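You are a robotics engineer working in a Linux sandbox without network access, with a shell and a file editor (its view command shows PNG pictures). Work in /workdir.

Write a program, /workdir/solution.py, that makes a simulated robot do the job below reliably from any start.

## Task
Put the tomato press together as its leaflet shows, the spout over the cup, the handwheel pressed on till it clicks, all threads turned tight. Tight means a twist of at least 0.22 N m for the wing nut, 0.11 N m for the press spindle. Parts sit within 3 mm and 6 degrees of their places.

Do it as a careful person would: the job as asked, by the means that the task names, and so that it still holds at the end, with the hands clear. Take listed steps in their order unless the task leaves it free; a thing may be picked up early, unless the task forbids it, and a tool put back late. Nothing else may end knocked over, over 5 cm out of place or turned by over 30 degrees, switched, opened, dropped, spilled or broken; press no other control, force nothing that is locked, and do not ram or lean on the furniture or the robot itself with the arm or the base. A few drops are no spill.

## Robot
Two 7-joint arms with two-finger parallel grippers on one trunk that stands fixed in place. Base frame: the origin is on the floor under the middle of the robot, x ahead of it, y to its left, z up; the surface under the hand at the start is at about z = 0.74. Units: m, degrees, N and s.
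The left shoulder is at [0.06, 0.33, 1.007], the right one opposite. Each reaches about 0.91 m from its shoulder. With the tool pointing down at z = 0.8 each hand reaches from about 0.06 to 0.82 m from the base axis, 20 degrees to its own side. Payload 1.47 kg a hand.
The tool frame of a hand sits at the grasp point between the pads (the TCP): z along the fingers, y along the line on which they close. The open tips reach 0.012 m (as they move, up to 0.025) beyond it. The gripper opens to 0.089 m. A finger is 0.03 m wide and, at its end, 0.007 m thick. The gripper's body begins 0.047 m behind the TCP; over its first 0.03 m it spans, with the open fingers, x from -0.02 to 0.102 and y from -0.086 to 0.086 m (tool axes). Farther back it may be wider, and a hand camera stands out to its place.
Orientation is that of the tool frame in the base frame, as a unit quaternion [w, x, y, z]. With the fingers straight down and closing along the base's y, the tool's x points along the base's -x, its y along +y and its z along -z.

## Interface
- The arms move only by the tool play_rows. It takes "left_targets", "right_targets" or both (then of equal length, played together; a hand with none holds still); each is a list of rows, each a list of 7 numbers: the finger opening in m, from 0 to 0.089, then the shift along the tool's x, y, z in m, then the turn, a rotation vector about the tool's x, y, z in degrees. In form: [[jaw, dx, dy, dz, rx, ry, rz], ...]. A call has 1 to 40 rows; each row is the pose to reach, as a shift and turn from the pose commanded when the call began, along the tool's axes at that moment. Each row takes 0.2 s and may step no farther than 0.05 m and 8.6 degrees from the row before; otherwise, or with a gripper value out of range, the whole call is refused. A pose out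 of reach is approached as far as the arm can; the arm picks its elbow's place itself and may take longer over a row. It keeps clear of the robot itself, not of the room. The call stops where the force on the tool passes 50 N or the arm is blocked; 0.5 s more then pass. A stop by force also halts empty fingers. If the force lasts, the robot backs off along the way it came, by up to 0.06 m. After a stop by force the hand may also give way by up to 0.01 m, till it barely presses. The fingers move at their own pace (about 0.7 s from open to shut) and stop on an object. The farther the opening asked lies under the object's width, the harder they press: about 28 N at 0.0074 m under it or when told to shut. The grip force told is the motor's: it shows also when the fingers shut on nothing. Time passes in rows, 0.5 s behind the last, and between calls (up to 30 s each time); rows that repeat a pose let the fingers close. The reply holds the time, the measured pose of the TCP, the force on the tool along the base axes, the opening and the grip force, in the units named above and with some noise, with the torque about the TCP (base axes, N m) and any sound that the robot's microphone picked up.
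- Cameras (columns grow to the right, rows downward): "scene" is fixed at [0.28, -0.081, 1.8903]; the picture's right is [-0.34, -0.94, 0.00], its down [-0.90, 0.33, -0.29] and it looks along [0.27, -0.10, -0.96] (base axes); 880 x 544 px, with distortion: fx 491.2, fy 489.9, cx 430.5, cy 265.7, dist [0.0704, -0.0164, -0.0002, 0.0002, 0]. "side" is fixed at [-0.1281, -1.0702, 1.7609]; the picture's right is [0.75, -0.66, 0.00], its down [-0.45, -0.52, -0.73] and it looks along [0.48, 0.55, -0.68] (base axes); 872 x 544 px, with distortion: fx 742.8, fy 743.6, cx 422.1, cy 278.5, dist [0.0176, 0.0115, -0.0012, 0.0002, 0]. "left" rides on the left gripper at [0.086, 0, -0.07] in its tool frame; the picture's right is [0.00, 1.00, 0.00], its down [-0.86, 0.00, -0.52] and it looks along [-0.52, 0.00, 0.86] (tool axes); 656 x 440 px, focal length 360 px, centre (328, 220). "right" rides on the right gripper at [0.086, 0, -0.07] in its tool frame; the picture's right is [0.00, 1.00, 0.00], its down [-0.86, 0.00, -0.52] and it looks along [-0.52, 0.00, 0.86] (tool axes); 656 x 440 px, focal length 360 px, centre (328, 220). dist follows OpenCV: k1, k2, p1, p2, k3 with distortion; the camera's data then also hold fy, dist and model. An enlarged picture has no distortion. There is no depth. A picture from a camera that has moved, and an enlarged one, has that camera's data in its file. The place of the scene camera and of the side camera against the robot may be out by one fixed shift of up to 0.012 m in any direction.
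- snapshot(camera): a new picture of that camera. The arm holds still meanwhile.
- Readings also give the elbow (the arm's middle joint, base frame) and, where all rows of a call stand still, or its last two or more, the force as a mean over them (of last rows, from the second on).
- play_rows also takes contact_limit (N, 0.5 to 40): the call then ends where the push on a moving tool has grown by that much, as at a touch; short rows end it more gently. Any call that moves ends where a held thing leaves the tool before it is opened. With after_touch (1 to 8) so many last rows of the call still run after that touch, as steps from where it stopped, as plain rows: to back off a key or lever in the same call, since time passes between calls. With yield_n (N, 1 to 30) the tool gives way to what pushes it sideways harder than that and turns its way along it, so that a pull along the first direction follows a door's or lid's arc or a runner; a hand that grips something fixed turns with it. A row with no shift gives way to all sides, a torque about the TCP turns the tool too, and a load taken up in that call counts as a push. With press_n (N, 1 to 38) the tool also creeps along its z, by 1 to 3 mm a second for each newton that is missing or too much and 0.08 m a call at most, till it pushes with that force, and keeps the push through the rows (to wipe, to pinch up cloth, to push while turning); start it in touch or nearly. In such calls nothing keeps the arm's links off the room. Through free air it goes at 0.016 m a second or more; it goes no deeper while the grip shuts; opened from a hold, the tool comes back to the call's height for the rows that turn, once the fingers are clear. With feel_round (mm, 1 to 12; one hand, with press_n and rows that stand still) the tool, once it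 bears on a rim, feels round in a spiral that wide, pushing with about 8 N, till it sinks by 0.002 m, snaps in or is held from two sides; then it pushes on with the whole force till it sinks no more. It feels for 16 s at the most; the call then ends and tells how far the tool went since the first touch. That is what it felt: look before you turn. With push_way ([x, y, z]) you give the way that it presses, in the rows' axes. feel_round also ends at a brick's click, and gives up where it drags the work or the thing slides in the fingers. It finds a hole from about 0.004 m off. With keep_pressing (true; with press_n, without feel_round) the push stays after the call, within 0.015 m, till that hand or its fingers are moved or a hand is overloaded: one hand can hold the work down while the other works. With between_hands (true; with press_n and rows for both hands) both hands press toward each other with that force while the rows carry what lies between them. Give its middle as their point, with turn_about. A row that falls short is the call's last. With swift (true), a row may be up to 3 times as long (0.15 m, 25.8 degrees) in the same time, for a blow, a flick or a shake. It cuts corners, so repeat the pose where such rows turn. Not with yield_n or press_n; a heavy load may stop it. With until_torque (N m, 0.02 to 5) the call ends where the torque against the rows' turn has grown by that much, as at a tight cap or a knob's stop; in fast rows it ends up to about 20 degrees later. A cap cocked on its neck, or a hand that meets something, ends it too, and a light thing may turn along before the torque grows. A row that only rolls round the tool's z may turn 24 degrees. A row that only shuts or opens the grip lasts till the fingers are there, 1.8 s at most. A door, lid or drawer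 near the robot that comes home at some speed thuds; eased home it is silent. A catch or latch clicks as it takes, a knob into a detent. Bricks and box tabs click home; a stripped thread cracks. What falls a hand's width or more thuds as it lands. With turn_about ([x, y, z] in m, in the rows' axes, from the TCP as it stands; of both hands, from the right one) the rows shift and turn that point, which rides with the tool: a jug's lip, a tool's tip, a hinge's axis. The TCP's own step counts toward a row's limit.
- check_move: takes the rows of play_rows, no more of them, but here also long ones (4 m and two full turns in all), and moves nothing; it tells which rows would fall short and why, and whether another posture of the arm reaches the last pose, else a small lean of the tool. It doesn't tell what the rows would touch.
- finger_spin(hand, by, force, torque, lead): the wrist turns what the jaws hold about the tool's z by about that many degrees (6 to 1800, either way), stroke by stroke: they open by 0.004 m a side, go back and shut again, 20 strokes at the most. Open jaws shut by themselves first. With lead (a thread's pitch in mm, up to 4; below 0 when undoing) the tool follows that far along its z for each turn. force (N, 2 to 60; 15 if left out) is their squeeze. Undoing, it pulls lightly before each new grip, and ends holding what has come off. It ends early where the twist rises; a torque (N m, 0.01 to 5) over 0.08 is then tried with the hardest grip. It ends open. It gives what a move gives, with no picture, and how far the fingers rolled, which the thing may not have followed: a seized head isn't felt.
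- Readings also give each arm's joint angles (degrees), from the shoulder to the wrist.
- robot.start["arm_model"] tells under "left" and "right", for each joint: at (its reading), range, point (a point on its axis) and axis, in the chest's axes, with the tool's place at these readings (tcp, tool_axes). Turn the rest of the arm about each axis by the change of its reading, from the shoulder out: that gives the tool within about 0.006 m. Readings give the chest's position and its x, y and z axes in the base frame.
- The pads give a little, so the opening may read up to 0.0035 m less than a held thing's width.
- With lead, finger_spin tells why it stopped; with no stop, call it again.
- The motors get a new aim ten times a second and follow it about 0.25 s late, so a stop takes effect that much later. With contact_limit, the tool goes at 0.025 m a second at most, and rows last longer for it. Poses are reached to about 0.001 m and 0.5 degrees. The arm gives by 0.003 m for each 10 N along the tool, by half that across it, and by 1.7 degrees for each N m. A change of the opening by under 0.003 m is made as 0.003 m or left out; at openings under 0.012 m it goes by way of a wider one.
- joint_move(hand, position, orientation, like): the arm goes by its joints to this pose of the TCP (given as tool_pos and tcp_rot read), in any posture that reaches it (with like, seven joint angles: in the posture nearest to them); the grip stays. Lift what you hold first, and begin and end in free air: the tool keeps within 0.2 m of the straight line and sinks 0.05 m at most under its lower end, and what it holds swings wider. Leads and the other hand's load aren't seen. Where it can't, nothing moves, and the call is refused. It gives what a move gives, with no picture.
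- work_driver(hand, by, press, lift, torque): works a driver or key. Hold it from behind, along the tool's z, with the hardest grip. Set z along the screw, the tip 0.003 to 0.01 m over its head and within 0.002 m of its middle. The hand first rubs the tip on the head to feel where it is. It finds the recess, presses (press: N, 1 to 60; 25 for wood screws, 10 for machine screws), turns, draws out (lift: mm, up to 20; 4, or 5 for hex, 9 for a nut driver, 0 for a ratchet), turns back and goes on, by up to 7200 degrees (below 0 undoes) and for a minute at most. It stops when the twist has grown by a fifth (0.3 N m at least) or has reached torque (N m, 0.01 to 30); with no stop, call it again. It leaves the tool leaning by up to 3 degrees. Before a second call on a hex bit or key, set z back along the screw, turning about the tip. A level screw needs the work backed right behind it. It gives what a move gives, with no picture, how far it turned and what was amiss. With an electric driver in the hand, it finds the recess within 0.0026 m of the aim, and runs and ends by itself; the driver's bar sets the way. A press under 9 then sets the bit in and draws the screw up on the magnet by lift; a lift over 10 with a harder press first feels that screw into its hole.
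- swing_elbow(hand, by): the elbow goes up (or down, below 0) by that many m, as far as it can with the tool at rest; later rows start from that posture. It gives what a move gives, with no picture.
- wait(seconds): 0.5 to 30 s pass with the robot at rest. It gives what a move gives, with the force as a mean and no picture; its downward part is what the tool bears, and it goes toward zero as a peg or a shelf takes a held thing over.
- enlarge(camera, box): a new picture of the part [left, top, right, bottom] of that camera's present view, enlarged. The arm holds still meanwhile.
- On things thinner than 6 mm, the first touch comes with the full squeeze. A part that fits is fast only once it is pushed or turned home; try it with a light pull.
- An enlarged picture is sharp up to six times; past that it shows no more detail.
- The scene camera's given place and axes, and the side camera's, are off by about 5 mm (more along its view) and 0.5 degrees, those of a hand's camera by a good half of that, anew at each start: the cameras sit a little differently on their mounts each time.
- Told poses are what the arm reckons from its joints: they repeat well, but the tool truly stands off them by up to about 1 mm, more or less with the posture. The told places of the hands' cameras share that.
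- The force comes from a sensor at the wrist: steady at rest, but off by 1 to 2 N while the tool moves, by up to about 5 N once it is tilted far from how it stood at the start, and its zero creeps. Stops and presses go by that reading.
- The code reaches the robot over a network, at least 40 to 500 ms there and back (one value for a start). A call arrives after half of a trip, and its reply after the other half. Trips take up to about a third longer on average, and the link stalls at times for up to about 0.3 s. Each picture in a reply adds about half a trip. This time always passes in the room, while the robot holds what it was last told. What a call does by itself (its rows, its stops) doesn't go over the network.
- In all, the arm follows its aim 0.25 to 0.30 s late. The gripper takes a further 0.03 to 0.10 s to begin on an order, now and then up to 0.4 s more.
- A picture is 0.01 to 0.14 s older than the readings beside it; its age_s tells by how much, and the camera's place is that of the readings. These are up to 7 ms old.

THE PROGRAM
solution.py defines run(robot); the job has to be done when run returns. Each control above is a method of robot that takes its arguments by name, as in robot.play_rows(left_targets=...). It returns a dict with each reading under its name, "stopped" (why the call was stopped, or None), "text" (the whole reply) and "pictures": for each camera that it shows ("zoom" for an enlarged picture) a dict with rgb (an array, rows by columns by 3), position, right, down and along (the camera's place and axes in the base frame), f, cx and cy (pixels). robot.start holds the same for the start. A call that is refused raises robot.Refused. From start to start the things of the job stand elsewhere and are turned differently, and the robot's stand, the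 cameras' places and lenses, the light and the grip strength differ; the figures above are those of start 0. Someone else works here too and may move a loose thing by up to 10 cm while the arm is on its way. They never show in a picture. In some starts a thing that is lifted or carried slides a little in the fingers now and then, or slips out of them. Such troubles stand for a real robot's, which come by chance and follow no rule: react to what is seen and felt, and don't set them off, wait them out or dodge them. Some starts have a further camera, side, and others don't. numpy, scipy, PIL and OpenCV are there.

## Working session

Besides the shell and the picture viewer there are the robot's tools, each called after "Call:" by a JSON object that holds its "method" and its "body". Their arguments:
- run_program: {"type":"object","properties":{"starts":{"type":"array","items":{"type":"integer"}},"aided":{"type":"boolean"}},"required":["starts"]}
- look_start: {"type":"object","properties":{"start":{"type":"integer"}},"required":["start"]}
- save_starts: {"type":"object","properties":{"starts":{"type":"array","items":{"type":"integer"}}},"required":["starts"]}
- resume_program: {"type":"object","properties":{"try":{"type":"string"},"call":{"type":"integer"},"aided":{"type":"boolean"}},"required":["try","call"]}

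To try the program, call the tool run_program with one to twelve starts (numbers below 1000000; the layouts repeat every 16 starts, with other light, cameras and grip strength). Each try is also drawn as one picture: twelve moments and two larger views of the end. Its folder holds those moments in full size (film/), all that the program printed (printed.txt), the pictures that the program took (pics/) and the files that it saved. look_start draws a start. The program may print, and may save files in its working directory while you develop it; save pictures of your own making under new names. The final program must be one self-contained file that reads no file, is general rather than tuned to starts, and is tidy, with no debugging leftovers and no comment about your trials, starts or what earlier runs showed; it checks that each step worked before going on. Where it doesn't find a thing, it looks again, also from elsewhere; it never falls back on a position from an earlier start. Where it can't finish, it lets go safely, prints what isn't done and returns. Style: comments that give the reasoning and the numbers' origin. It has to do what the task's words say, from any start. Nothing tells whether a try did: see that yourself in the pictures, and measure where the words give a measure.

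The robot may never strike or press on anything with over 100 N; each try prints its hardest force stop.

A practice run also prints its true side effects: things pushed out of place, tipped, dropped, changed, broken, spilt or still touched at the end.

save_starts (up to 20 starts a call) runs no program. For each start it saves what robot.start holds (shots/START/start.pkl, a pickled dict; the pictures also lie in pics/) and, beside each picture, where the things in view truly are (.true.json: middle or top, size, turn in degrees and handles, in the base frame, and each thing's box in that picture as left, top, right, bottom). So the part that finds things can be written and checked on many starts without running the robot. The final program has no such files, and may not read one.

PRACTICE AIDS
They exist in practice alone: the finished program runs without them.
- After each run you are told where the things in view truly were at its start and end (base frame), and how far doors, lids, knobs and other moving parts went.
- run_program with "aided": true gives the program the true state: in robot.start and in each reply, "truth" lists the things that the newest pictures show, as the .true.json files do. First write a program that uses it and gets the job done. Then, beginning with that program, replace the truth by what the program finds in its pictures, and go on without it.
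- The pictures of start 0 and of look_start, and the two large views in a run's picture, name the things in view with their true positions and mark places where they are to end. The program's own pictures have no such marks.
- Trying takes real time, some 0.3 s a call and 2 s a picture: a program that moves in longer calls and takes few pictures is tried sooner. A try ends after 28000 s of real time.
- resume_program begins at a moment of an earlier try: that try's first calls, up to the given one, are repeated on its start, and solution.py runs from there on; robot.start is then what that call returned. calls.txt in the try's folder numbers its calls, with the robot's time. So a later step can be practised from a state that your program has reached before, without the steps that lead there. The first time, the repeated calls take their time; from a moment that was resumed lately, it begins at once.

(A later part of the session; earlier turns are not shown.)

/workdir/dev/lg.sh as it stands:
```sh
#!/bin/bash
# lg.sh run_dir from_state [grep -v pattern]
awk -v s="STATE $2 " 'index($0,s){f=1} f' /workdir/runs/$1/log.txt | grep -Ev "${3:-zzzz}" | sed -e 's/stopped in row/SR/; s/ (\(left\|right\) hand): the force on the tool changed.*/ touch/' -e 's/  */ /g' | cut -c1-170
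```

```bash
cd /workdir; for s in 0 7 12; do echo == $s; dev/lg.sh 015_start$s 1 'travel|score|seen|camera off'; done
```

```text
== 0
[121] STATE 1 call 121 t 69/191 cpu 45 real 183
[121] plan sieve right cost 0.5 tilt 0/0 at [ 0. 0. 31.] goal [-106. 0. 64.]
[128] low look share 0.82 shift [0.1 0.2 0. ]
[134] gripped 56.2 (want 58) miss [-0.1 0. 0.2] force [-0.2 -0.3 0. ]
[137] held share 0.79 x [-0. 0.4 0. -0.3 -0. 0.4] width 56.2 F [-0.2 -0.6 -0.2]
[140] held share 0.84 x [-0. 0.4 0. -0.3 -0. 0.2] width 56.2 F [-0.1 -0.5 0.1]
[144] down -> [-0.1 0.1 7.4] entry 14.0 F [ 0.1 -0.2 0.1] None
[149] mounted sieve share 0.92 off [ 1.3 -0.2 0. ]
[149] STATE 2 call 149 t 69/231 cpu 46 real 214
[149] plan pan right cost 0.2 tilt 0/0 at [-91. 0. 27.] goal [ 0. 0. 80.]
[156] low look share 0.79 shift [ 0.4 -0.1 0. ]
[164] gripped 28.1 (want 27) miss [-0.3 -0. 0.2] force [ 0.4 -0.5 0.1]
[167] held share 0.78 x [ 0. 0.4 0. -0.7 -0. 0.2] width 28.1 F [-0.2 -0.3 -2.7]
[170] held share 0.76 x [ 0. 0.3 0. -0.5 -0. -0.2] width 28.1 F [-0.3 -0.7 -2.4]
[176] down -> [0.7 0.6 0.3] entry 133.7 F [-0.4 -0.4 -0.2] SR 10 touch
[181] mounted pan share 0.78 off [0.9 0.3 0. ]
[181] STATE 3 call 181 t 69/286 cpu 46 real 258
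[181] plan tray right cost 1.4 tilt 0/0 at [ 0. 54. 31.] goal [ 0. 0. 83.]
[189] low look share 0.57 shift [-0.6 0.3 0. ]
[196] gripped 4.9 (want 4.6) miss [ 0.2 0. -0. ] force [-0.2 -0.8 -0.2]
[199] held share 0.65 x [ 0.1 0. 0. -0.8 -0.3 -0.8] width 4.9 F [ 0. -0.9 -0.7]
[203] held share 0.68 x [ 0. -0. 0. -0.9 -0.1 -0.8] width 4.9 F [-0.2 -0.8 -0.6]
[207] down -> [0.7 0.3 0.9] entry 5.0 F [-0.1 -0.1 1.3] SR 10 touch
[212] mounted tray share 0.37 off [-0.2 -0.6 0. ]
[212] STATE 4 call 212 t 69/335 cpu 47 real 296
[212] plan basket right cost 0.0 tilt 0/0 at [ 0. 49. 68.] goal [ 0. 0. 87.]
[219] low look share 0.80 shift [0.7 0.5 0. ]
[227] gripped 4.9 (want 4.8) miss [ 0.2 -0. 0.3] force [-0.1 -0.9 0. ]
[230] held share 0.90 x [ 0. 0.1 0. -0.4 0.5 -0.4] width 4.9 F [-0.1 -0.8 -1.8]
[234] held share 0.71 x [ 0. 0.1 -0. 0.1 1. -0.3] width 4.9 F [-0.3 -0.6 -1.7]
[238] down -> [-0.6 0.4 1.1] entry 14.0 F [-0.2 -0.2 0.2] SR 17 touch
[243] mounted basket share 0.72 off [-0. 0.6 0. ]
[243] STATE 5 call 243 t 69/382 cpu 48 real 329
[243] plan plate right cost 0.0 tilt 0/0 at [ 0. 0. 87.] goal [ 0. 0. 87.]
[250] low look share 0.78 shift [ 0.3 -0.5 0. ]
[258] gripped 22.0 (want 22) miss [-0.2 0. -0.1] force [-0.7 0.1 -0.1]
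[261] held share 0.78 x [-0. 0.3 0. -0. -0. -0.3] width 22.0 F [-0.3 -1. -3.2]
[264] held share 0.81 x [-0. 0.2 0. -0.3 -0. 0.3] width 22.0 F [-0.3 -0.9 -3. ]
[269] down -> [ 0.7 -0.3 1. ] entry 72.0 F [-0.1 -0.1 0.6] SR 19 touch
[274] mounted plate share 0.72 off [ 0. -0.6 0. ]
[274] STATE 6 call 274 t 69/431 cpu 48 real 362
[274] plan pad right cost 0.5 tilt 0/0 at [ 0. 0. 30.] goal [ 0. 0. 163.]
[281] low look share 0.97 shift [0.1 0.1 0. ]
[289] gripped 25.8 (want 26) miss [-0.8 -0. -0.4] force [-0.3 -0.6 -0.1]
[292] held share 0.88 x [ 0. 0.1 0. -0.1 0. -0. ] width 25.8 F [-0.4 -0.7 -0.8]
[295] held share 0.90 x [-0. 0.2 0. -0.1 0. 0.1] width 25.8 F [-0.3 -0.8 -0.5]
[297] down -> [0.5 0.3 1. ] entry 7.0 F [-0.1 -0.2 1.1] SR 12 touch
[302] mounted pad share 0.56 off [-0.4 -0.5 0. ]
[302] STATE 7 call 302 t 69/473 cpu 50 real 387
[302] plan tube right cost 0.1 tilt 0/0 at [ 0. 0. 105.] goal [ 0. 94. 83.]
[309] low look share 0.98 shift [ 0.1 -0.3 0. ]
[313] gripped 17.1 (want 18) miss [-0.2 -0. 0.1] force [ 0. -0.9 -0.4]
[316] held share 0.74 x [-0. 0.1 -0. 0.1 0. 0. ] width 17.1 F [-0.6 -0.6 -1.1]
[320] held share 0.80 x [ 0. 0.1 0. -2.2 0. -0.6] width 17.1 F [-0.4 -0.5 -1. ]
[326] down -> [0.6 0.9 0.6] entry 130.7 F [0. 0.3 1.4] SR 11 touch
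[331] mounted tube share 0.66 off [0.3 0.2 0. ]
[331] STATE 8 call 331 t 69/522 cpu 50 real 427
[331] plan tube right cost 0.1 tilt 0/0 at [ 0. 0. 105.] goal [ 0. -94. 83.]
[338] low look share 0.98 shift [-0. -0.2 0. ]
[346] gripped 17.9 (want 18) miss [0.3 0. 0.6] force [-0.4 -1. 0.1]
[349] held share 0.82 x [ 0. 0.1 0. -0.3 0. -0. ] width 17.9 F [-0.3 -1.2 -1.2]
[352] held share 0.82 x [ 0. 0.1 0. -0.3 0. -0.1] width 17.9 F [-0.2 -0.6 -1. ]
[356] down -> [0.8 0.3 0.7] entry 130.7 F [0.1 0. 1.3] SR 11 touch
[361] mounted tube share 0.86 off [ 0.5 -0.4 0. ]
[361] STATE 9 call 361 t 69/573 cpu 50 real 463
[361] plan crossbeam left cost 4.2 tilt 40/40 at [ 2. -98. 32.] goal [103. 120. 0.]
[370] low look share 0.90 shift [ 0.1 -0.7 0. ]
[378] gripped 32.7 (want 32) miss [ 0.1 0. -0.4] force [ 1.3 -0.4 0. ]
[381] plan crossbeam right cost 0.6 tilt 0/0 at [-0. 0. 27.] goal [ 0. 0. 187.]
[391] low look share 0.93 shift [0.2 0.9 0. ]
[392] elbow 28 -> 21.62 [ 5.9 60.8 24.3 54.8 -22.8 68.5 -66.5] [ 18.41 58.38 -0.78 55.47 0.67 66.25 -76. ]
[398] gripped 31.9 (want 32) miss [-0.3 0. -0.1] force [-1.9 -1.2 0.5]
[401] held share 0.60 x [ 0. 0.3 0. -0.2 0. -0.5] width 31.9 F [-0.3 -0.8 -4.4]
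[404] held share 0.66 x [ 0. 0.2 0. -0.8 0. 0.1] width 31.9 F [-0.2 -0.6 -4.4]
[409] down -> [-0.2 0.1 0.7] entry 26.7 F [ 0.4 -0.1 1.7] SR 6 touch
[414] mounted crossbeam share 0.70 off [ 0.3 -0.2 0. ]
[414] STATE 10 call 414 t 623/676 cpu 53 real 525
[414] plan washer right cost 1.4 tilt 0/0 at [ 0. 0. 22.] goal [ 0. 94. 210.]
[421] low look share 0.97 shift [0.3 0. 0. ]
[429] gripped 23.9 (want 25) miss [0.3 0. 0.3] force [-0.3 -1.2 0. ]
[432] held share 0.78 x [ 0. 0. -0. 0. -0. -0.1] width 23.9 F [-0.5 -0.8 -0.2]
[436] held share 0.88 x [ 0. 0.1 0. -0.1 -0. 0.1] width 23.9 F [-0.3 -0.8 0.1]
[440] down -> [-0. 0.7 6.6] entry 10.7 F [0.1 0.3 0.3] None
[445] mounted washer share 0.98 off [-0. 0.4 0. ]
[445] STATE 11 call 445 t 623/722 cpu 54 real 559
[445] plan washer right cost 1.4 tilt 0/0 at [ 0. 0. 22.] goal [ 0. -94. 210.]
[452] low look share 0.95 shift [-0. -0.1 0. ]
[460] gripped 23.9 (want 25) miss [-0.1 -0. 0.3] force [-0.1 -1. -0.2]
[463] held share 0.81 x [ 0. 0. 0. -0.6 -0. -0.1] width 23.9 F [-0.4 -0.7 -0.2]
[466] held share 0.84 x [ 0. 0.1 0. -0.6 -0. -0. ] width 23.9 F [-0.2 -1.2 -0.2]
[470] down -> [ 0.2 -0.5 4.7] entry 10.7 F [0.1 0. 0.9] None
[475] mounted washer share 0.99 off [ 0.4 -0.7 0. ]
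[475] STATE 12 call 475 t 623/766 cpu 55 real 596
[475] plan wing nut right cost 4.0 tilt 40/40 at [-4. 0. 30.] goal [-230. 0. 0.]
[482] low look share 0.88 shift [ 0.4 -0.2 0. ]
[483] elbow 32 -> 31.73 [-9.5 70.2 5.4 51.3 -6.3 18.6 0. ] [-7.27 70.11 1.39 51.39 1.2 18.5 -4. ]
[490] gripped 19.4 (want 20) miss [ 0.1 0. -0.1] force [-0.4 -0.9 0. ]
[493] held share 0.86 x [-0. 0.3 -0. 0.4 0. -0.2] width 19.4 F [-0.3 -0.9 -0.6]
[497] held share 0.65 x [-0. 0.2 -0. 0.1 0. -0.2] width 18.6 F [-0.4 -1.1 -0.6]
[499] set down at 1.7
[501] plan wing nut right cost 0.2 tilt 0/0 at [ 0. 0. 27.] goal [ 0. 94. 209.]
[508] low look share 0.93 shift [ 0.8 -0.2 0. ]
[516] gripped 19.4 (want 20) miss [ 1. -0. -0.1] force [-0.5 -1. -0.1]
[517] EXC the right arm stopped: SR 7 (right hand): the held thing left the tool; the commanded pose is now the measured one
[517] STATE end call 517 t 623/830 cpu 56 real 640
== 7
[124] STATE 1 call 124 t 213/166 cpu 45 real 188
[124] plan sieve left cost 0.6 tilt 0/0 at [ 0. 0. 31.] goal [-106. 0. 64.]
[131] low look share 0.93 shift [ 0.2 -0.2 0. ]
[139] gripped 56.5 (want 58) miss [ 0.6 0. -0.2] force [0.2 0. 0.3]
[142] held share 0.83 x [-0. 0.4 0. 0.1 -0. 0.3] width 56.5 F [ 0.1 0.2 -0.2]
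[146] held share 0.83 x [-0. 0.5 0. 0.1 -0. 0.3] width 56.5 F [ 0.2 0.2 -0.1]
[150] down -> [ 0.2 -0.1 7. ] entry 14.0 F [0. 0.1 0.1] None
[155] mounted sieve share 0.91 off [-0.2 -0.5 0. ]
[155] STATE 2 call 155 t 265/166 cpu 46 real 223
[155] plan pan left cost 0.2 tilt 0/0 at [-91. 0. 27.] goal [ 0. 0. 80.]
[162] low look share 0.89 shift [-0.3 0.1 0. ]
[170] gripped 28.0 (want 27) miss [ 0.2 -0. -0.6] force [-1. 0.1 2.3]
[173] held share 0.91 x [ 0. 0.3 0. -0.7 -0. 0.3] width 28.0 F [ 0.3 0.3 -2.4]
[176] held share 0.88 x [ 0. 0.4 0. -0.8 -0. 0.2] width 28.0 F [ 0.1 0.2 -2.4]
[180] down -> [ 0.2 -0. 80.5] entry 133.7 F [-0.1 0. 0.1] SR 7 touch
[181] rub 1.0 -> [ 0.2 0.3 79.1] F [-0.4 0. 0. ] aim [-0. 0.] None
[183] down -> [ 0.1 -0.3 0.7] entry 133.7 F [0. 0. 0.7] SR 7 touch
[188] mounted pan share 0.79 off [ 0.6 -0.5 0. ]
[188] STATE 3 call 188 t 328/166 cpu 46 real 270
[188] plan tray left cost 1.5 tilt 0/0 at [ 0. -54. 31.] goal [ 0. 0. 83.]
[195] low look share 0.77 shift [-0.3 -0.4 0. ]
[203] gripped 5.3 (want 4.6) miss [0.4 0. 0.3] force [ 0. -0.1 -0.1]
[206] held share 0.49 x [-0. 0.1 0. -1.4 0.8 -0.8] width 5.3 F [ 0.1 0.3 -0.7]
[210] held share 0.77 x [ 0. 0.1 0. -1.6 -0. -0.2] width 5.3 F [ 0. 0. -0.4]
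[214] down -> [-0.2 -0.6 -0.4] entry 5.0 F [-0.3 -0.2 1.3] SR 11 touch
[219] mounted tray share 0.31 off [0.1 0.4 0. ]
[219] STATE 4 call 219 t 380/166 cpu 47 real 307
[219] plan basket left cost 0.1 tilt 0/0 at [ 0. -49. 68.] goal [ 0. 0. 87.]
[226] low look share 0.98 shift [-0. -0.1 0. ]
[234] gripped 4.7 (want 4.8) miss [-0.2 0. -0.1] force [ 0.1 -0.1 0.1]
[237] held share 0.71 x [-0. 0.1 0. -1. 1.3 -0.1] width 4.7 F [ 0. 0.1 -1.7]
[240] held share 0.63 x [-0. 0.1 0. -0.8 0.3 0.2] width 4.7 F [ 0.1 -0.1 -1.4]
[244] down -> [-0.2 -0.3 1.1] entry 14.0 F [ 0.1 -0.5 1.5] SR 17 touch
[249] mounted basket share 0.58 off [-0.4 -1.1 0. ]
[249] STATE 5 call 249 t 429/166 cpu 48 real 339
[249] plan plate right cost 0.3 tilt 10/10 at [-2. 0. 87.] goal [ 0. 0. 87.]
[259] low look share 0.92 shift [0. 0.1 0. ]
[266] gripped 22.0 (want 22) miss [0.1 0. 0. ] force [-0.1 0.8 -0.1]
[269] held share 0.87 x [-0. 0.3 -0. 0.3 -0. -0. ] width 22.0 F [-0.3 0.4 -2.8]
[272] held share 0.81 x [ 0. 0.2 -0. 0.3 -0. 0.4] width 22.0 F [-0.1 0.4 -2.8]
[277] down -> [ 0.6 -0.6 1.1] entry 72.0 F [-0.1 0.2 1.8] SR 18 touch
[282] mounted plate share 0.84 off [ 0.8 -0.8 0. ]
[282] STATE 6 call 282 t 437/492 cpu 48 real 377
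[282] plan pad right cost 0.9 tilt 10/10 at [-3. 0. 30.] goal [ 0. 0. 163.]
[289] low look share 0.93 shift [ 0.3 -0. 0. ]
[297] gripped 26.0 (want 26) miss [ 0.3 -0. -0.7] force [-0.1 0. 0.3]
[300] held share 0.78 x [-0. 0.1 -0. 0.5 0. -0.1] width 26.0 F [-0.1 0.1 -0.4]
[304] held share 0.85 x [-0. 0.1 -0. 0.7 0. -0.3] width 26.0 F [-0.3 0.2 -0.5]
[308] down -> [-0.3 0.1 0.9] entry 7.0 F [0. 0. 1.2] SR 13 touch
[313] mounted pad share 0.53 off [ 1.1 -0.2 0. ]
[313] STATE 7 call 313 t 437/545 cpu 50 real 409
[313] plan tube right cost 1.8 tilt 30/30 at [ -5. 0. 103.] goal [ 0. 94. 83.]
[320] low look share 0.95 shift [-0.3 -0.1 0. ]
[327] gripped 18.0 (want 18) miss [-0. -0. -0.3] force [-0.2 1.2 2.1]
[330] held share 0.59 x [-0. 0.1 -0. 0.2 0. 0.2] width 18.0 F [-0.1 0.2 -1.1]
[334] held share 0.49 x [-0. 0.1 -0. 0.3 0. 0.2] width 18.0 F [-0.4 0.3 -0.8]
[340] down -> [0.6 0.7 0.6] entry 130.7 F [-0.9 -0.9 4.4] None
[345] mounted tube share 0.58 off [ 0.3 -1.2 0. ]
[345] STATE 8 call 345 t 437/601 cpu 50 real 453
[345] plan tube right cost 0.4 tilt 10/10 at [ -2. 0. 105.] goal [ 0. -94. 83.]
[352] low look share 0.87 shift [-0.4 -0.2 0. ]
[360] gripped 18.0 (want 18) miss [-0.2 -0. -0.5] force [0. 0.1 0.3]
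[363] held share 0.69 x [-0. 0. -0. 0.5 0. 0.2] width 18.0 F [-0.3 0.9 -0.9]
[366] held share 0.64 x [-0. 0. -0. 0.5 0. 0.3] width 18.0 F [-0.2 0.6 -0.9]
[372] down -> [0.3 0.5 0. ] entry 130.7 F [-0.1 -0.1 1. ] SR 11 touch
[377] mounted tube share 0.71 off [ 0.5 -0.4 0. ]
[377] STATE 9 call 377 t 437/657 cpu 50 real 495
[377] plan crossbeam left cost 5.5 tilt 22/22 at [ 4. -91. 34.] goal [ 34. 201. 0.]
[387] low look share 0.87 shift [-0.4 -0.4 0. ]
[395] gripped 33.3 (want 32) miss [-0.3 -0. -0.1] force [0.3 0.1 2.7]
[399] plan crossbeam left cost 1.0 tilt 10/10 at [-0. -3. 28.] goal [ 0. 0. 187.]
[406] low look share 0.84 shift [-0.2 -0.5 0. ]
[414] gripped 32.0 (want 32) miss [-0.2 0. 0.3] force [-0.9 0.2 0.6]
[417] held share 0.68 x [ 0. 0.4 0. -0.6 -0. -0.5] width 32.0 F [-0.2 0.2 -4. ]
[420] held share 0.69 x [ 0. 0.2 0. -0.7 -0. -0.3] width 32.0 F [ 0. 0.1 -4.2]
[425] down -> [-0.1 -0.1 0.6] entry 26.7 F [ 0.1 -0.2 2.3] SR 7 touch
[430] mounted crossbeam share 0.75 off [ 0.1 -0.2 0. ]
[430] STATE 10 call 430 t 756/665 cpu 52 real 558
[430] plan washer right cost 3.3 tilt 20/20 at [ 3. 0. 24.] goal [ 0. 94. 210.]
[439] low look share 0.99 shift [-0.3 -0.1 0. ]
[447] gripped 24.8 (want 25) miss [ 0.4 -0. -0.1] force [-0.2 0.5 0. ]
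[450] held share 0.86 x [ 0. 0.1 0. -0.2 -0. 0. ] width 24.8 F [ 0.1 0.5 -0.1]
[454] held share 0.84 x [ 0. 0.1 0. -0.2 -0. 0.1] width 24.8 F [0.1 0.6 0.1]
[458] down -> [-0.1 0.2 6. ] entry 10.7 F [ 0. -0.2 0.3] None
[463] mounted washer share 0.96 off [ 0.8 -1.3 0. ]
[463] STATE 11 call 463 t 764/813 cpu 53 real 599
[463] plan washer right cost 1.4 tilt 0/0 at [ 0. 0. 22.] goal [ 0. -94. 210.]
[470] low look share 0.95 shift [-0.2 0. 0. ]
[478] gripped 24.8 (want 25) miss [ 0.2 -0. 0.2] force [-0.1 0.8 0.3]
[481] held share 0.76 x [-0. 0.1 -0. 0.4 -0. -0.2] width 24.8 F [-0.3 0.6 -0.1]
[484] held share 0.78 x [-0. 0.1 -0. 0.4 -0. -0.1] width 24.8 F [-0.1 0.5 0.1]
[488] down -> [0.5 0.4 5.4] entry 10.7 F [ 0. -0.1 0.1] None
[493] mounted washer share 0.99 off [ 0.7 -0.4 0. ]
[493] STATE 12 call 493 t 764/861 cpu 55 real 634
[493] plan wing nut right cost 2.1 tilt 20/20 at [ 4. 0. 30.] goal [ 0. 94. 209.]
[501] low look share 0.94 shift [ 0. -0.3 0. ]
[509] gripped 18.7 (want 20) miss [ 0.5 -0. 0.6] force [-0.3 1. 0.1]
[512] held share 0.73 x [-0. 0.3 -0. 0.2 0. 0.1] width 18.7 F [ 0. 0.7 -0.4]
[516] held share 0.81 x [ 0. 0.3 -0. 0.1 0. 0.1] width 18.7 F [ 0. 0.8 -0.1]
[520] down -> [-0.3 0.1 4.1] entry 4.7 F [0.1 0.3 0.9] SR 9 touch
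[521] rub 1.0 -> [-0.4 0.1 4.1] F [-2.8 -1.5 4.1] aim [-0.8 -0.1] None
[522] down -> [-0.3 0.1 4.1] entry 4.7 F [-0.2 0.1 1.3] SR 5 touch
[523] rub 1.0 -> [-0.3 0.1 4.1] F [1.4 2.7 4.5] aim [-0.1 0.4] None
[524] down -> [-0.4 0. 4. ] entry 4.7 F [-0.4 0.1 0.9] SR 4 touch
[525] rub 1.6 -> [-0.4 0. 4. ] F [0.5 0.7 4.4] aim [-0. 0.5] None
[526] down -> [-0.3 -0. 4. ] entry 4.7 F [-0.2 0.4 1. ] SR 6 touch
[527] rub 1.6 -> [-0.3 0. 3.9] F [-5.3 -4. 4.2] aim [-1. -0.5] None
[528] down -> [-0.4 0.1 4. ] entry 4.7 F [-0.8 0. 0.8] SR 5 touch
[529] rub 2.4 -> [-0.4 0. 3.9] F [-0.2 -0.1 4. ] aim [-1. -0.5] None
[530] down -> [-0.3 0. 3.9] entry 4.7 F [0.2 0.4 0.9] SR 3 touch
[531] rub 3.2 -> [-0.4 -0. 3.9] F [-0.3 0.1 0.3] aim [-1. -0.5] SR 8 touch
[532] down -> [-0.4 0. 3.9] entry 4.7 F [2.8 2.2 0.4] SR 3 touch
[532] EXC the wing nut stops 4 mm over its seat
[532] STATE end call 532 t 764/944 cpu 55 real 779
== 12
[123] STATE 1 call 123 t 194/154 cpu 45 real 184
[123] plan sieve left cost 0.5 tilt 0/0 at [ 0. 0. 31.] goal [-106. 0. 64.]
[130] low look share 0.90 shift [ 0.2 -0.1 0. ]
[138] gripped 57.3 (want 58) miss [-0. 0. -0.2] force [-0.2 -0.4 0.4]
[141] held share 0.82 x [-0. 0.4 0. -0.6 -0. -0. ] width 57.3 F [ 0. -0.6 -0.2]
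[144] held share 0.86 x [-0. 0.4 0. -0.6 -0. -0.1] width 57.3 F [-0.3 -0.7 0.5]
[148] down -> [ 0. -1.1 7.3] entry 14.0 F [ 0.1 -0.3 0.7] None
[153] mounted sieve share 0.88 off [-0.2 0.1 0. ]
[153] STATE 2 call 153 t 236/154 cpu 46 real 214
[153] plan pan left cost 0.2 tilt 0/0 at [-91. 0. 27.] goal [ 0. 0. 80.]
[160] low look share 0.72 shift [-0.1 -0.4 0. ]
[168] gripped 28.2 (want 27) miss [ 0.4 -0. -0.4] force [-0.5 -0.4 0.5]
[171] held share 0.64 x [ 0. 0.2 0. -0.6 -0. 0.1] width 28.2 F [-0.4 -0.2 -2.2]
[174] held share 0.83 x [ 0. 0.3 0. -0.6 -0. -0.1] width 28.2 F [-0.2 -0.4 -2. ]
[180] down -> [0.2 0.1 0.1] entry 133.7 F [ 0.1 -0.5 0.2] SR 11 touch
[185] mounted pan share 0.71 off [ 0.1 -0.4 0. ]
[185] STATE 3 call 185 t 290/154 cpu 47 real 256
[185] plan tray left cost 1.5 tilt 0/0 at [ 0. -54. 31.] goal [ 0. 0. 83.]
[192] low look share 0.60 shift [ 0.7 -0.2 0. ]
[200] gripped 5.1 (want 4.6) miss [ 0. -0. -0.4] force [-0.6 -0.4 0.8]
[201] EXC the left arm stopped: SR 7 (left hand): the held thing left the tool; the commanded pose is now the measured one
[201] STATE end call 201 t 314/154 cpu 47 real 270
```

```bash
cd /workdir; ls; ls src dev runs; wc -l src/*.py
```

```text
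dev
pics
runs
shots
solution.py
src
start0
tab.py
tab.txt
dev:
__pycache__
build.sh
corr0_right.npy
ds.py
e1.py
e2.py
e3.py
e4.py
e5.py
e6.py
e9.py
ed.py
harness.py
kin.py
kin0.py
lg.sh
lib0.py
m1.py
m2.py
mont.py
p.py
t1.py
t2.py
t3.py
t4.py
t5.py
t6.py
t7.py
t8.py
t9.py
tools.py
truth.py
v.py
x1.py

runs:
001_start0
003_start0
004_start0
005_start0
006_start0
007_start0
008_start0
009_start12
010_start16
010_start17
010_start18
010_start19
010_start22
010_start23
010_start25
010_start28
011_start0
012_start0
013_start0
013_start12
013_start7
014_start12
015_start0
015_start12
015_start7

src:
a_math.py
b_arm.py
c_vision.py
d_parts.py
e_plan.py
f_hand.py
g_find.py
h_job.py
   90 src/a_math.py
   96 src/b_arm.py
  194 src/c_vision.py
  178 src/d_parts.py
  180 src/e_plan.py
  213 src/f_hand.py
  188 src/g_find.py
  206 src/h_job.py
 1345 total
```

```bash
cd /workdir; cat src/h_job.py; cat dev/harness.py; cat dev/build.sh
```

```text
# ---------------------------------------------------------------------------------------------
# The job.
# ---------------------------------------------------------------------------------------------
@dataclass
class Step:
    kind: Kind
    place: tuple      # where the part's origin ends
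    entry: float      # how far over that place it first meets what takes it
    push: float       # the force that counts as a touch: more would turn the part in an off-centre grip
    drop: float = 0   # it is let go this much higher, where the fingers would otherwise touch down first


# The leaflet's order. Heights follow from the parts' sizes, stacked on the pedestal or the base plate.
STEPS = (
    Step(CUP, (RING_X, 0, 12), 4, 3), Step(SIEVE, (RING_X, 0, 56), 14, 3, 8),
    Step(PAN, (0, 0, 80), ROD_TOP - 80, 2), Step(TRAY, (0, 0, 83), 5, 2), Step(BASKET, (0, 0, 87), 14, 2),
    Step(PLATE, (0, 0, 87), 72, 4), Step(PAD, (0, 0, 163), 7, 6),
    *(Step(TUBE, (0, y, 83), ROD_TOP - 83, 6) for y in (ROD_Y, -ROD_Y)),
    Step(BEAM, (0, 0, 187), ROD_TOP - 187, 4),
    *(Step(WASHER, (0, y, 203), ROD_TOP - 203, 3, 6.5) for y in (ROD_Y, -ROD_Y)),
    *(Step(NUT, (0, y, 209), ROD_TOP - 209, 5) for y in (ROD_Y, -ROD_Y)),
    Step(SPINDLE, (0, 0, 198), 5, 5), Step(WHEEL, (0, 0, 236.5), 13, 5))


RUBS = (1.0, 1.0, 1.6, 1.6, 2.4, 3.2)


class Job(Bench):
    def __init__(self, robot):
        super().__init__(robot)
        self.held = None   # the pose of the part in the hand, in the tool frame

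    def take(self, move, part):
        """Grip and lift a part that has just been measured."""
        hand, grip, kind = move.hand, move.grip, part.kind
        part.pose = move.start
        hand.set_jaws(grip.gap)
        hand.travel(raised(part.pose @ grip.tool, LIFT), self.obstacles())
        hand.go(hand.pose, hold=1)
        # A last look from just above, where the camera's own errors count least.
        view = hand.close_up(apply(part.pose, kind.edges[:, :3]), 5)
        frame, share = fit_resting([view], kind, part.pose, (2, 1.2, 0.7, 0.4))
        log(f'  low look share {share:.2f} shift {(frame - part.pose)[:3, 3].round(1)}')  #DBG
        shot(view, kind, frame, 'low')  #DBG
        if share < 0.2 or norm((frame - part.pose)[:3, 3]) > 3:
            raise Trouble(f'the {kind.name} is no longer where it was')
        part.pose, tool = frame, frame @ grip.tool
        hand.mind_elbow(tool, self.obstacles())
        hand.settle(raised(tool, LIFT))
        if hand.move(raised(tool, 2), pace=3, contact_limit=4):
            raise Trouble(f'the fingers met something on their way to the {kind.name}')
        hand.settle(tool)
        miss = (inv(tool) @ hand.pose)[:3, 3] * (1, 0, 1)   # along y the jaws draw the part to their middle
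        hand.set_jaws(grip.width - 8)                       # 7.4 mm under the width gives the full squeeze
        log(f'  gripped {hand.opening:.1f} (want {grip.width}) miss {miss.round(1)} force {hand.force.round(1)}')  #DBG
        if not grip.width - 4 < hand.opening < grip.width + 3:
            raise Trouble(f'the jaws closed to {hand.opening:.0f} mm on the {kind.name}')
        # The pads also set the part square to themselves.
        self.held = pose(-miss) @ inv(grip.tool)
        self.held = about_pads(hand, pose(turn=(np.degrees(np.arcsin(self.held[1, 2])) * np.sign(self.held[2, 2]), 0, 0))) @ self.held
        hand.load = placed_balls(self.held, outline_balls(kind))
        if not move.drag:
            hand.go(raised(tool, LIFT), pace=5)
            self.measure_held(hand, part)

    def measure_held(self, hand, part):
        """See whether the part has slid or swung in the fingers. The pads fix it sideways, better than a
        picture can; only a thin wall lets it sag that way. Changes within the picture's error are ignored."""
        kind, before = part.kind, self.held
        hand.go(hand.pose, hold=1)
        view = hand.close_up(apply(hand.pose @ before, kind.edges[:, :3]), 6)
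        found = np.zeros(6)

        def held_for(x):
            slide = x[:3] + x[3] * hand.pose[2, :3]
            return about_pads(hand, pose(slide, (x[4], x[5], 0))) @ before

        def frame_for(x):
            found[:] = x
            return hand.pose @ held_for(x)

        frame, share = fit([view], kind.edges, frame_for, (0.3, 0.5, 0.3, 3, 4 if hand.opening < 10 else 0.1, 4),
                           (4, 3, 2, 1.2, 0.7, 0.4))
        log(f'  held share {share:.2f} x {found.round(1)} width {hand.opening:.1f} F {hand.force.round(1)}')  #DBG
        shot(view, kind, frame, 'held')  #DBG
        if abs(found[3]) > 1.5 or norm(found[4:]) > 1.5:
            self.held = held_for(found * (1, 0, 1, 1, 1, 1))
        hand.load = placed_balls(self.held, outline_balls(kind))
        part.pose = hand.pose @ self.held

    def carry(self, hand, part, goal):
        hand.travel(goal @ inv(self.held), self.obstacles(part))
        self.measure_held(hand, part)

    def height_over(self, hand, goal):
        return (hand.pose @ self.held - goal)[2, 3]

    def let_go(self, hand, part):
        part.pose = hand.pose @ self.held
        hand.load, self.held = hand.load[:0], None
        hand.set_jaws(hand.opening + RELEASE)
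        hand.go(raised(hand.pose, LIFT), pace=8)

    def set_down(self, hand, part, spot):
        self.carry(hand, part, raised(spot, LIFT))
        hand.go(raised(spot, 12) @ inv(self.held), pace=8)
        hand.move(raised(spot, -4) @ inv(self.held), pace=1.5, contact_limit=2)
        log(f'  set down at {self.height_over(hand, spot):.1f}')  #DBG
        self.let_go(hand, part)

    def insert(self, hand, part, step, goal):
        """Lower the held part onto its mate and down to its seat.

        It may land on a rim, or on the ledge where a rod's thread ends. Then it is rubbed round in
        growing circles under a light push till it sinks, and the aim gives way to the side force."""
        self.carry(hand, part, raised(goal, step.entry + 10))
        hand.mind_elbow(goal @ inv(self.held), self.obstacles(part))
        aim, rubs, last = goal, 0, np.inf
        hand.settle(raised(aim, step.entry + 3) @ inv(self.held))
        free = hand.force
        for _ in range(20):
            heights = [self.height_over(hand, goal)]
            while heights[-1] > (step.drop or -3):
                # The arm stops 0.3 s late, so rows are short wherever a touch is to be expected.
                heights.append(heights[-1] - (4 if step.drop + 12 < heights[-1] < step.entry - 17 else 1.2))
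            stopped = hand.move(*(raised(aim, height) @ inv(self.held) for height in heights), contact_limit=step.push)
            height = self.height_over(hand, goal)
            log(f'  down -> {(hand.pose @ self.held - goal)[:3, 3].round(1)} entry {step.entry:.1f} F {(hand.force - free).round(1)} {stopped and stopped[:70]}')  #DBG
            if height < step.drop + 2.2:
                return
            rubs = rubs + 1 if height > last - 1.5 else 0
            if rubs == len(RUBS):
                break
            last, radius = min(last, height), RUBS[rubs]
            # The arm gives 0.6 mm for each newton. The turn lets either end of a part with two holes find its rod.
            pressed = raised(aim, height - 0.6 * step.push)
            circle = [shifted(pressed, radius * direction(a)) @ upright(yaw=np.degrees(radius / ROD_Y) * direction(a / 1.5)[1])
                      for a in range(0, 765, 45)]
            stopped = hand.move(*(frame @ inv(self.held) for frame in (pressed, *circle, pressed)), hold=2, contact_limit=15)
            side = (hand.force - free) * (1, 1, 0)
            aim = shifted(aim, (hand.pose @ self.held - aim)[:3, 3] * (1, 1, 0) * (norm(side) > 1.5) + side / 8)
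            log(f'  rub {radius} -> {(hand.pose @ self.held - goal)[:3, 3].round(1)} F {(hand.force - free).round(1)} aim {(aim - goal)[:2, 3].round(1)} {stopped and stopped[:70]}')  #DBG
        raise Trouble(f'the {part.kind.name} stops {height:.0f} mm over its seat')

    def fetch(self, part, plan):
        """Take a part the way that `plan()` says, planning anew whenever the part turns out to have moved."""
        move = plan()
        for _ in range(4):
            if move is None:
                raise Trouble(f'neither hand finds a way to take the {part.kind.name}')
            log(f' plan {part.kind.name} {move.hand.side} cost {move.cost:.1f} tilt {180 - lean_of(move.start @ move.grip.tool):.0f}/{180 - lean_of(move.goal @ move.grip.tool):.0f} at {move.grip.tool[:3, 3].round()} goal {move.goal[:3, 3].round()}')  #DBG
            self.make_room_for(move.hand)
            part.pose = move.start
            self.look_again(move.hand, part, move.start @ move.grip.tool)
            change = inv(move.start) @ part.pose
            if norm(change[:3, 3]) < 4 and norm(turn_vector(change)) < 10:
                move.start = part.pose
                self.take(move, part)
                return move
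            move = plan()
        raise Trouble(f'the {part.kind.name} does not stay where it was seen')

    def stage(self, part, goals, hover):
        """Put a part where it can be mounted from, unless it lies well already."""
        others = self.others(part)
        if plan_move(self.hands, part, goals, hover, others):
            return
        move = self.fetch(part, lambda: part.kind is BEAM and plan_drag(self.hands, part, goals, hover, others)
                          or plan_stopover(self.hands, part, goals, hover, others))
        if move.drag:
            # The gripped end rides 3 mm up, so that the fingers stay off the table.
            path = [raised(frame, 3) @ move.grip.tool for frame in trailing(move, *move.drag)]
            move.hand.go(raised(move.hand.pose, 3), *path, pace=8)
            self.let_go(move.hand, part)
            part.pose = move.goal
        else:
            self.set_down(move.hand, part, move.goal)

    def loose(self, kind):
        return [part for part in self.parts if part.kind is kind and not part.mounted]

    def mount(self, step):
        kind, goal = step.kind, upright(*step.place)
        goals = [goal @ upright(yaw=yaw) for yaw in (range(0, 180, 15) if kind is NUT else (0,))]
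        goals, hover = [raised(goal, step.drop) for goal in goals], step.entry - step.drop + 10
        part = min(self.loose(kind), key=lambda part: abs(part.middle[1] - step.place[1]))
        self.stage(part, goals, hover)
        move = self.fetch(part, lambda: plan_move(self.hands, part, goals, hover, self.others(part)))
        goal = raised(move.goal, -step.drop)
        self.insert(move.hand, part, step, goal)
        if kind in (NUT, SPINDLE, WHEEL): raise Trouble('dev stop')  #DBG
        self.let_go(move.hand, part)
        part.pose, part.mounted = goal, True
        self.view_from(move.hand, part.middle, max(175, 2.5 * kind.radius), tool_turn(move.hand.bearing(part.middle), 20))
        view = move.hand.close_up(apply(goal, kind.edges[:, :3]), 8)
        part.pose, share = fit_resting([view], kind, goal, (3, 2, 1.2, 0.7, 0.4))
        log(f' mounted {kind.name} share {share:.2f} off {(part.pose - goal)[:3, 3].round(1)}')  #DBG
        shot(view, kind, part.pose, 'done')  #DBG


def about_pads(hand, motion):
    """A motion about the middle of the pads' grip, 8 mm behind the tips, in the tool frame."""
    centre = upright(z=tip_length(hand.opening) - 8)
    return centre @ motion @ inv(centre)


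import pickle, sys, os, time, traceback
np.set_printoptions(precision=2, suppress=True, linewidth=200)
_T0 = time.time(); _N = [0]; _SH = [0]
def log(*a): print(f'[{_N[0]}]', *[round(float(x), 2) if isinstance(x, (float, np.floating)) else x for x in a], flush=True)
def shot(view, kind, frame, tag):
    im = np.ascontiguousarray(view.rgb[..., ::-1]).copy()
    for x, y in view.project(view.edge_points(kind.edges, frame)[0]): cv2.circle(im, (int(round(x)), int(round(y))), 1, (0, 255, 0), -1)
    cv2.imwrite(f's{_N[0]:04d}_{kind.name.replace(" ", "")}_{tag}.jpg', im)
class Proxy:
    def __init__(s, robot): s._r = robot; s.start = dict(robot.start); s.Refused = robot.Refused
    def __getattr__(s, name):
        f = getattr(s._r, name)
        def call(**kw):
            r = f(**kw); _N[0] += 1; s.last = r
            if r.get('truth'): s.truth = r['truth']
            return r
        return call
KINDS = {k.name: k for k in (BASE, LEAFLET, RACK, *LOOSE_KINDS)}
def save(job, i, extra=None):
    st = dict(call=_N[0], step=i, parts=[(p.kind.name, p.pose, p.mounted) for p in job.parts], held=job.held, extra=extra,
              hands=[{k: getattr(h, k) for k in ('to_world', 'mount_error', 'table_colour', 'jaws', 'load', 'focal', 'size')} for h in job.hands])
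    pickle.dump(st, open(f'state_{i}.pkl', 'wb')); log(f'STATE {i} call {_N[0]} t {job.hands[0].reply["t"]:.0f}/{job.hands[1].reply["t"]:.0f} cpu {time.process_time():.0f} real {time.time() - _T0:.0f}')
def restore(robot, path):
    st = pickle.load(open(path, 'rb')); _N[0] = st['call']
    robot.start['pictures'] = {s: dict(f=360, rgb=np.zeros((440, 656, 3))) for s in ('left', 'right')}
    job = Job(robot); job.parts = [Part(KINDS[n], p, m) for n, p, m in st['parts']]; job.held = st['held']
    for h, d in zip(job.hands, st['hands']): h.__dict__.update(d)
    return job, st
def run(robot):
    sys.stdout = open('log.txt', 'w'); robot = Proxy(robot); job = None
    try:
        if RESUME: job, st = restore(robot, RESUME); first = st['step']
        else:
            job = Job(robot); job.find_base(); job.survey(calibrate=True); first = 0
        if 'experiment' in globals(): experiment(job, robot, st if RESUME else None)
        else:
            for i in range(first, min(LAST + 1, len(STEPS))):
                save(job, i); job.mount(STEPS[i])
            save(job, i + 1)
    except Exception as e:
        log('EXC', traceback.format_exc() if not isinstance(e, Trouble) else e)
        if job: save(job, 'end')
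    sys.stdout.close(); sys.stdout = sys.__stdout__
#!/bin/bash
# usage: build.sh [resume_state|-] [last_step] [experiment file]
cd /workdir; R=${1:--}; [ "$R" = - ] && R=None || R="'/workdir/runs/$R'"
{ cat src/[a-h]_*.py; echo "RESUME = $R; LAST = ${2:-99}"; cat dev/harness.py; [ -n "$3" ] && cat $3; } > solution.py; python3 -c "import solution"
```

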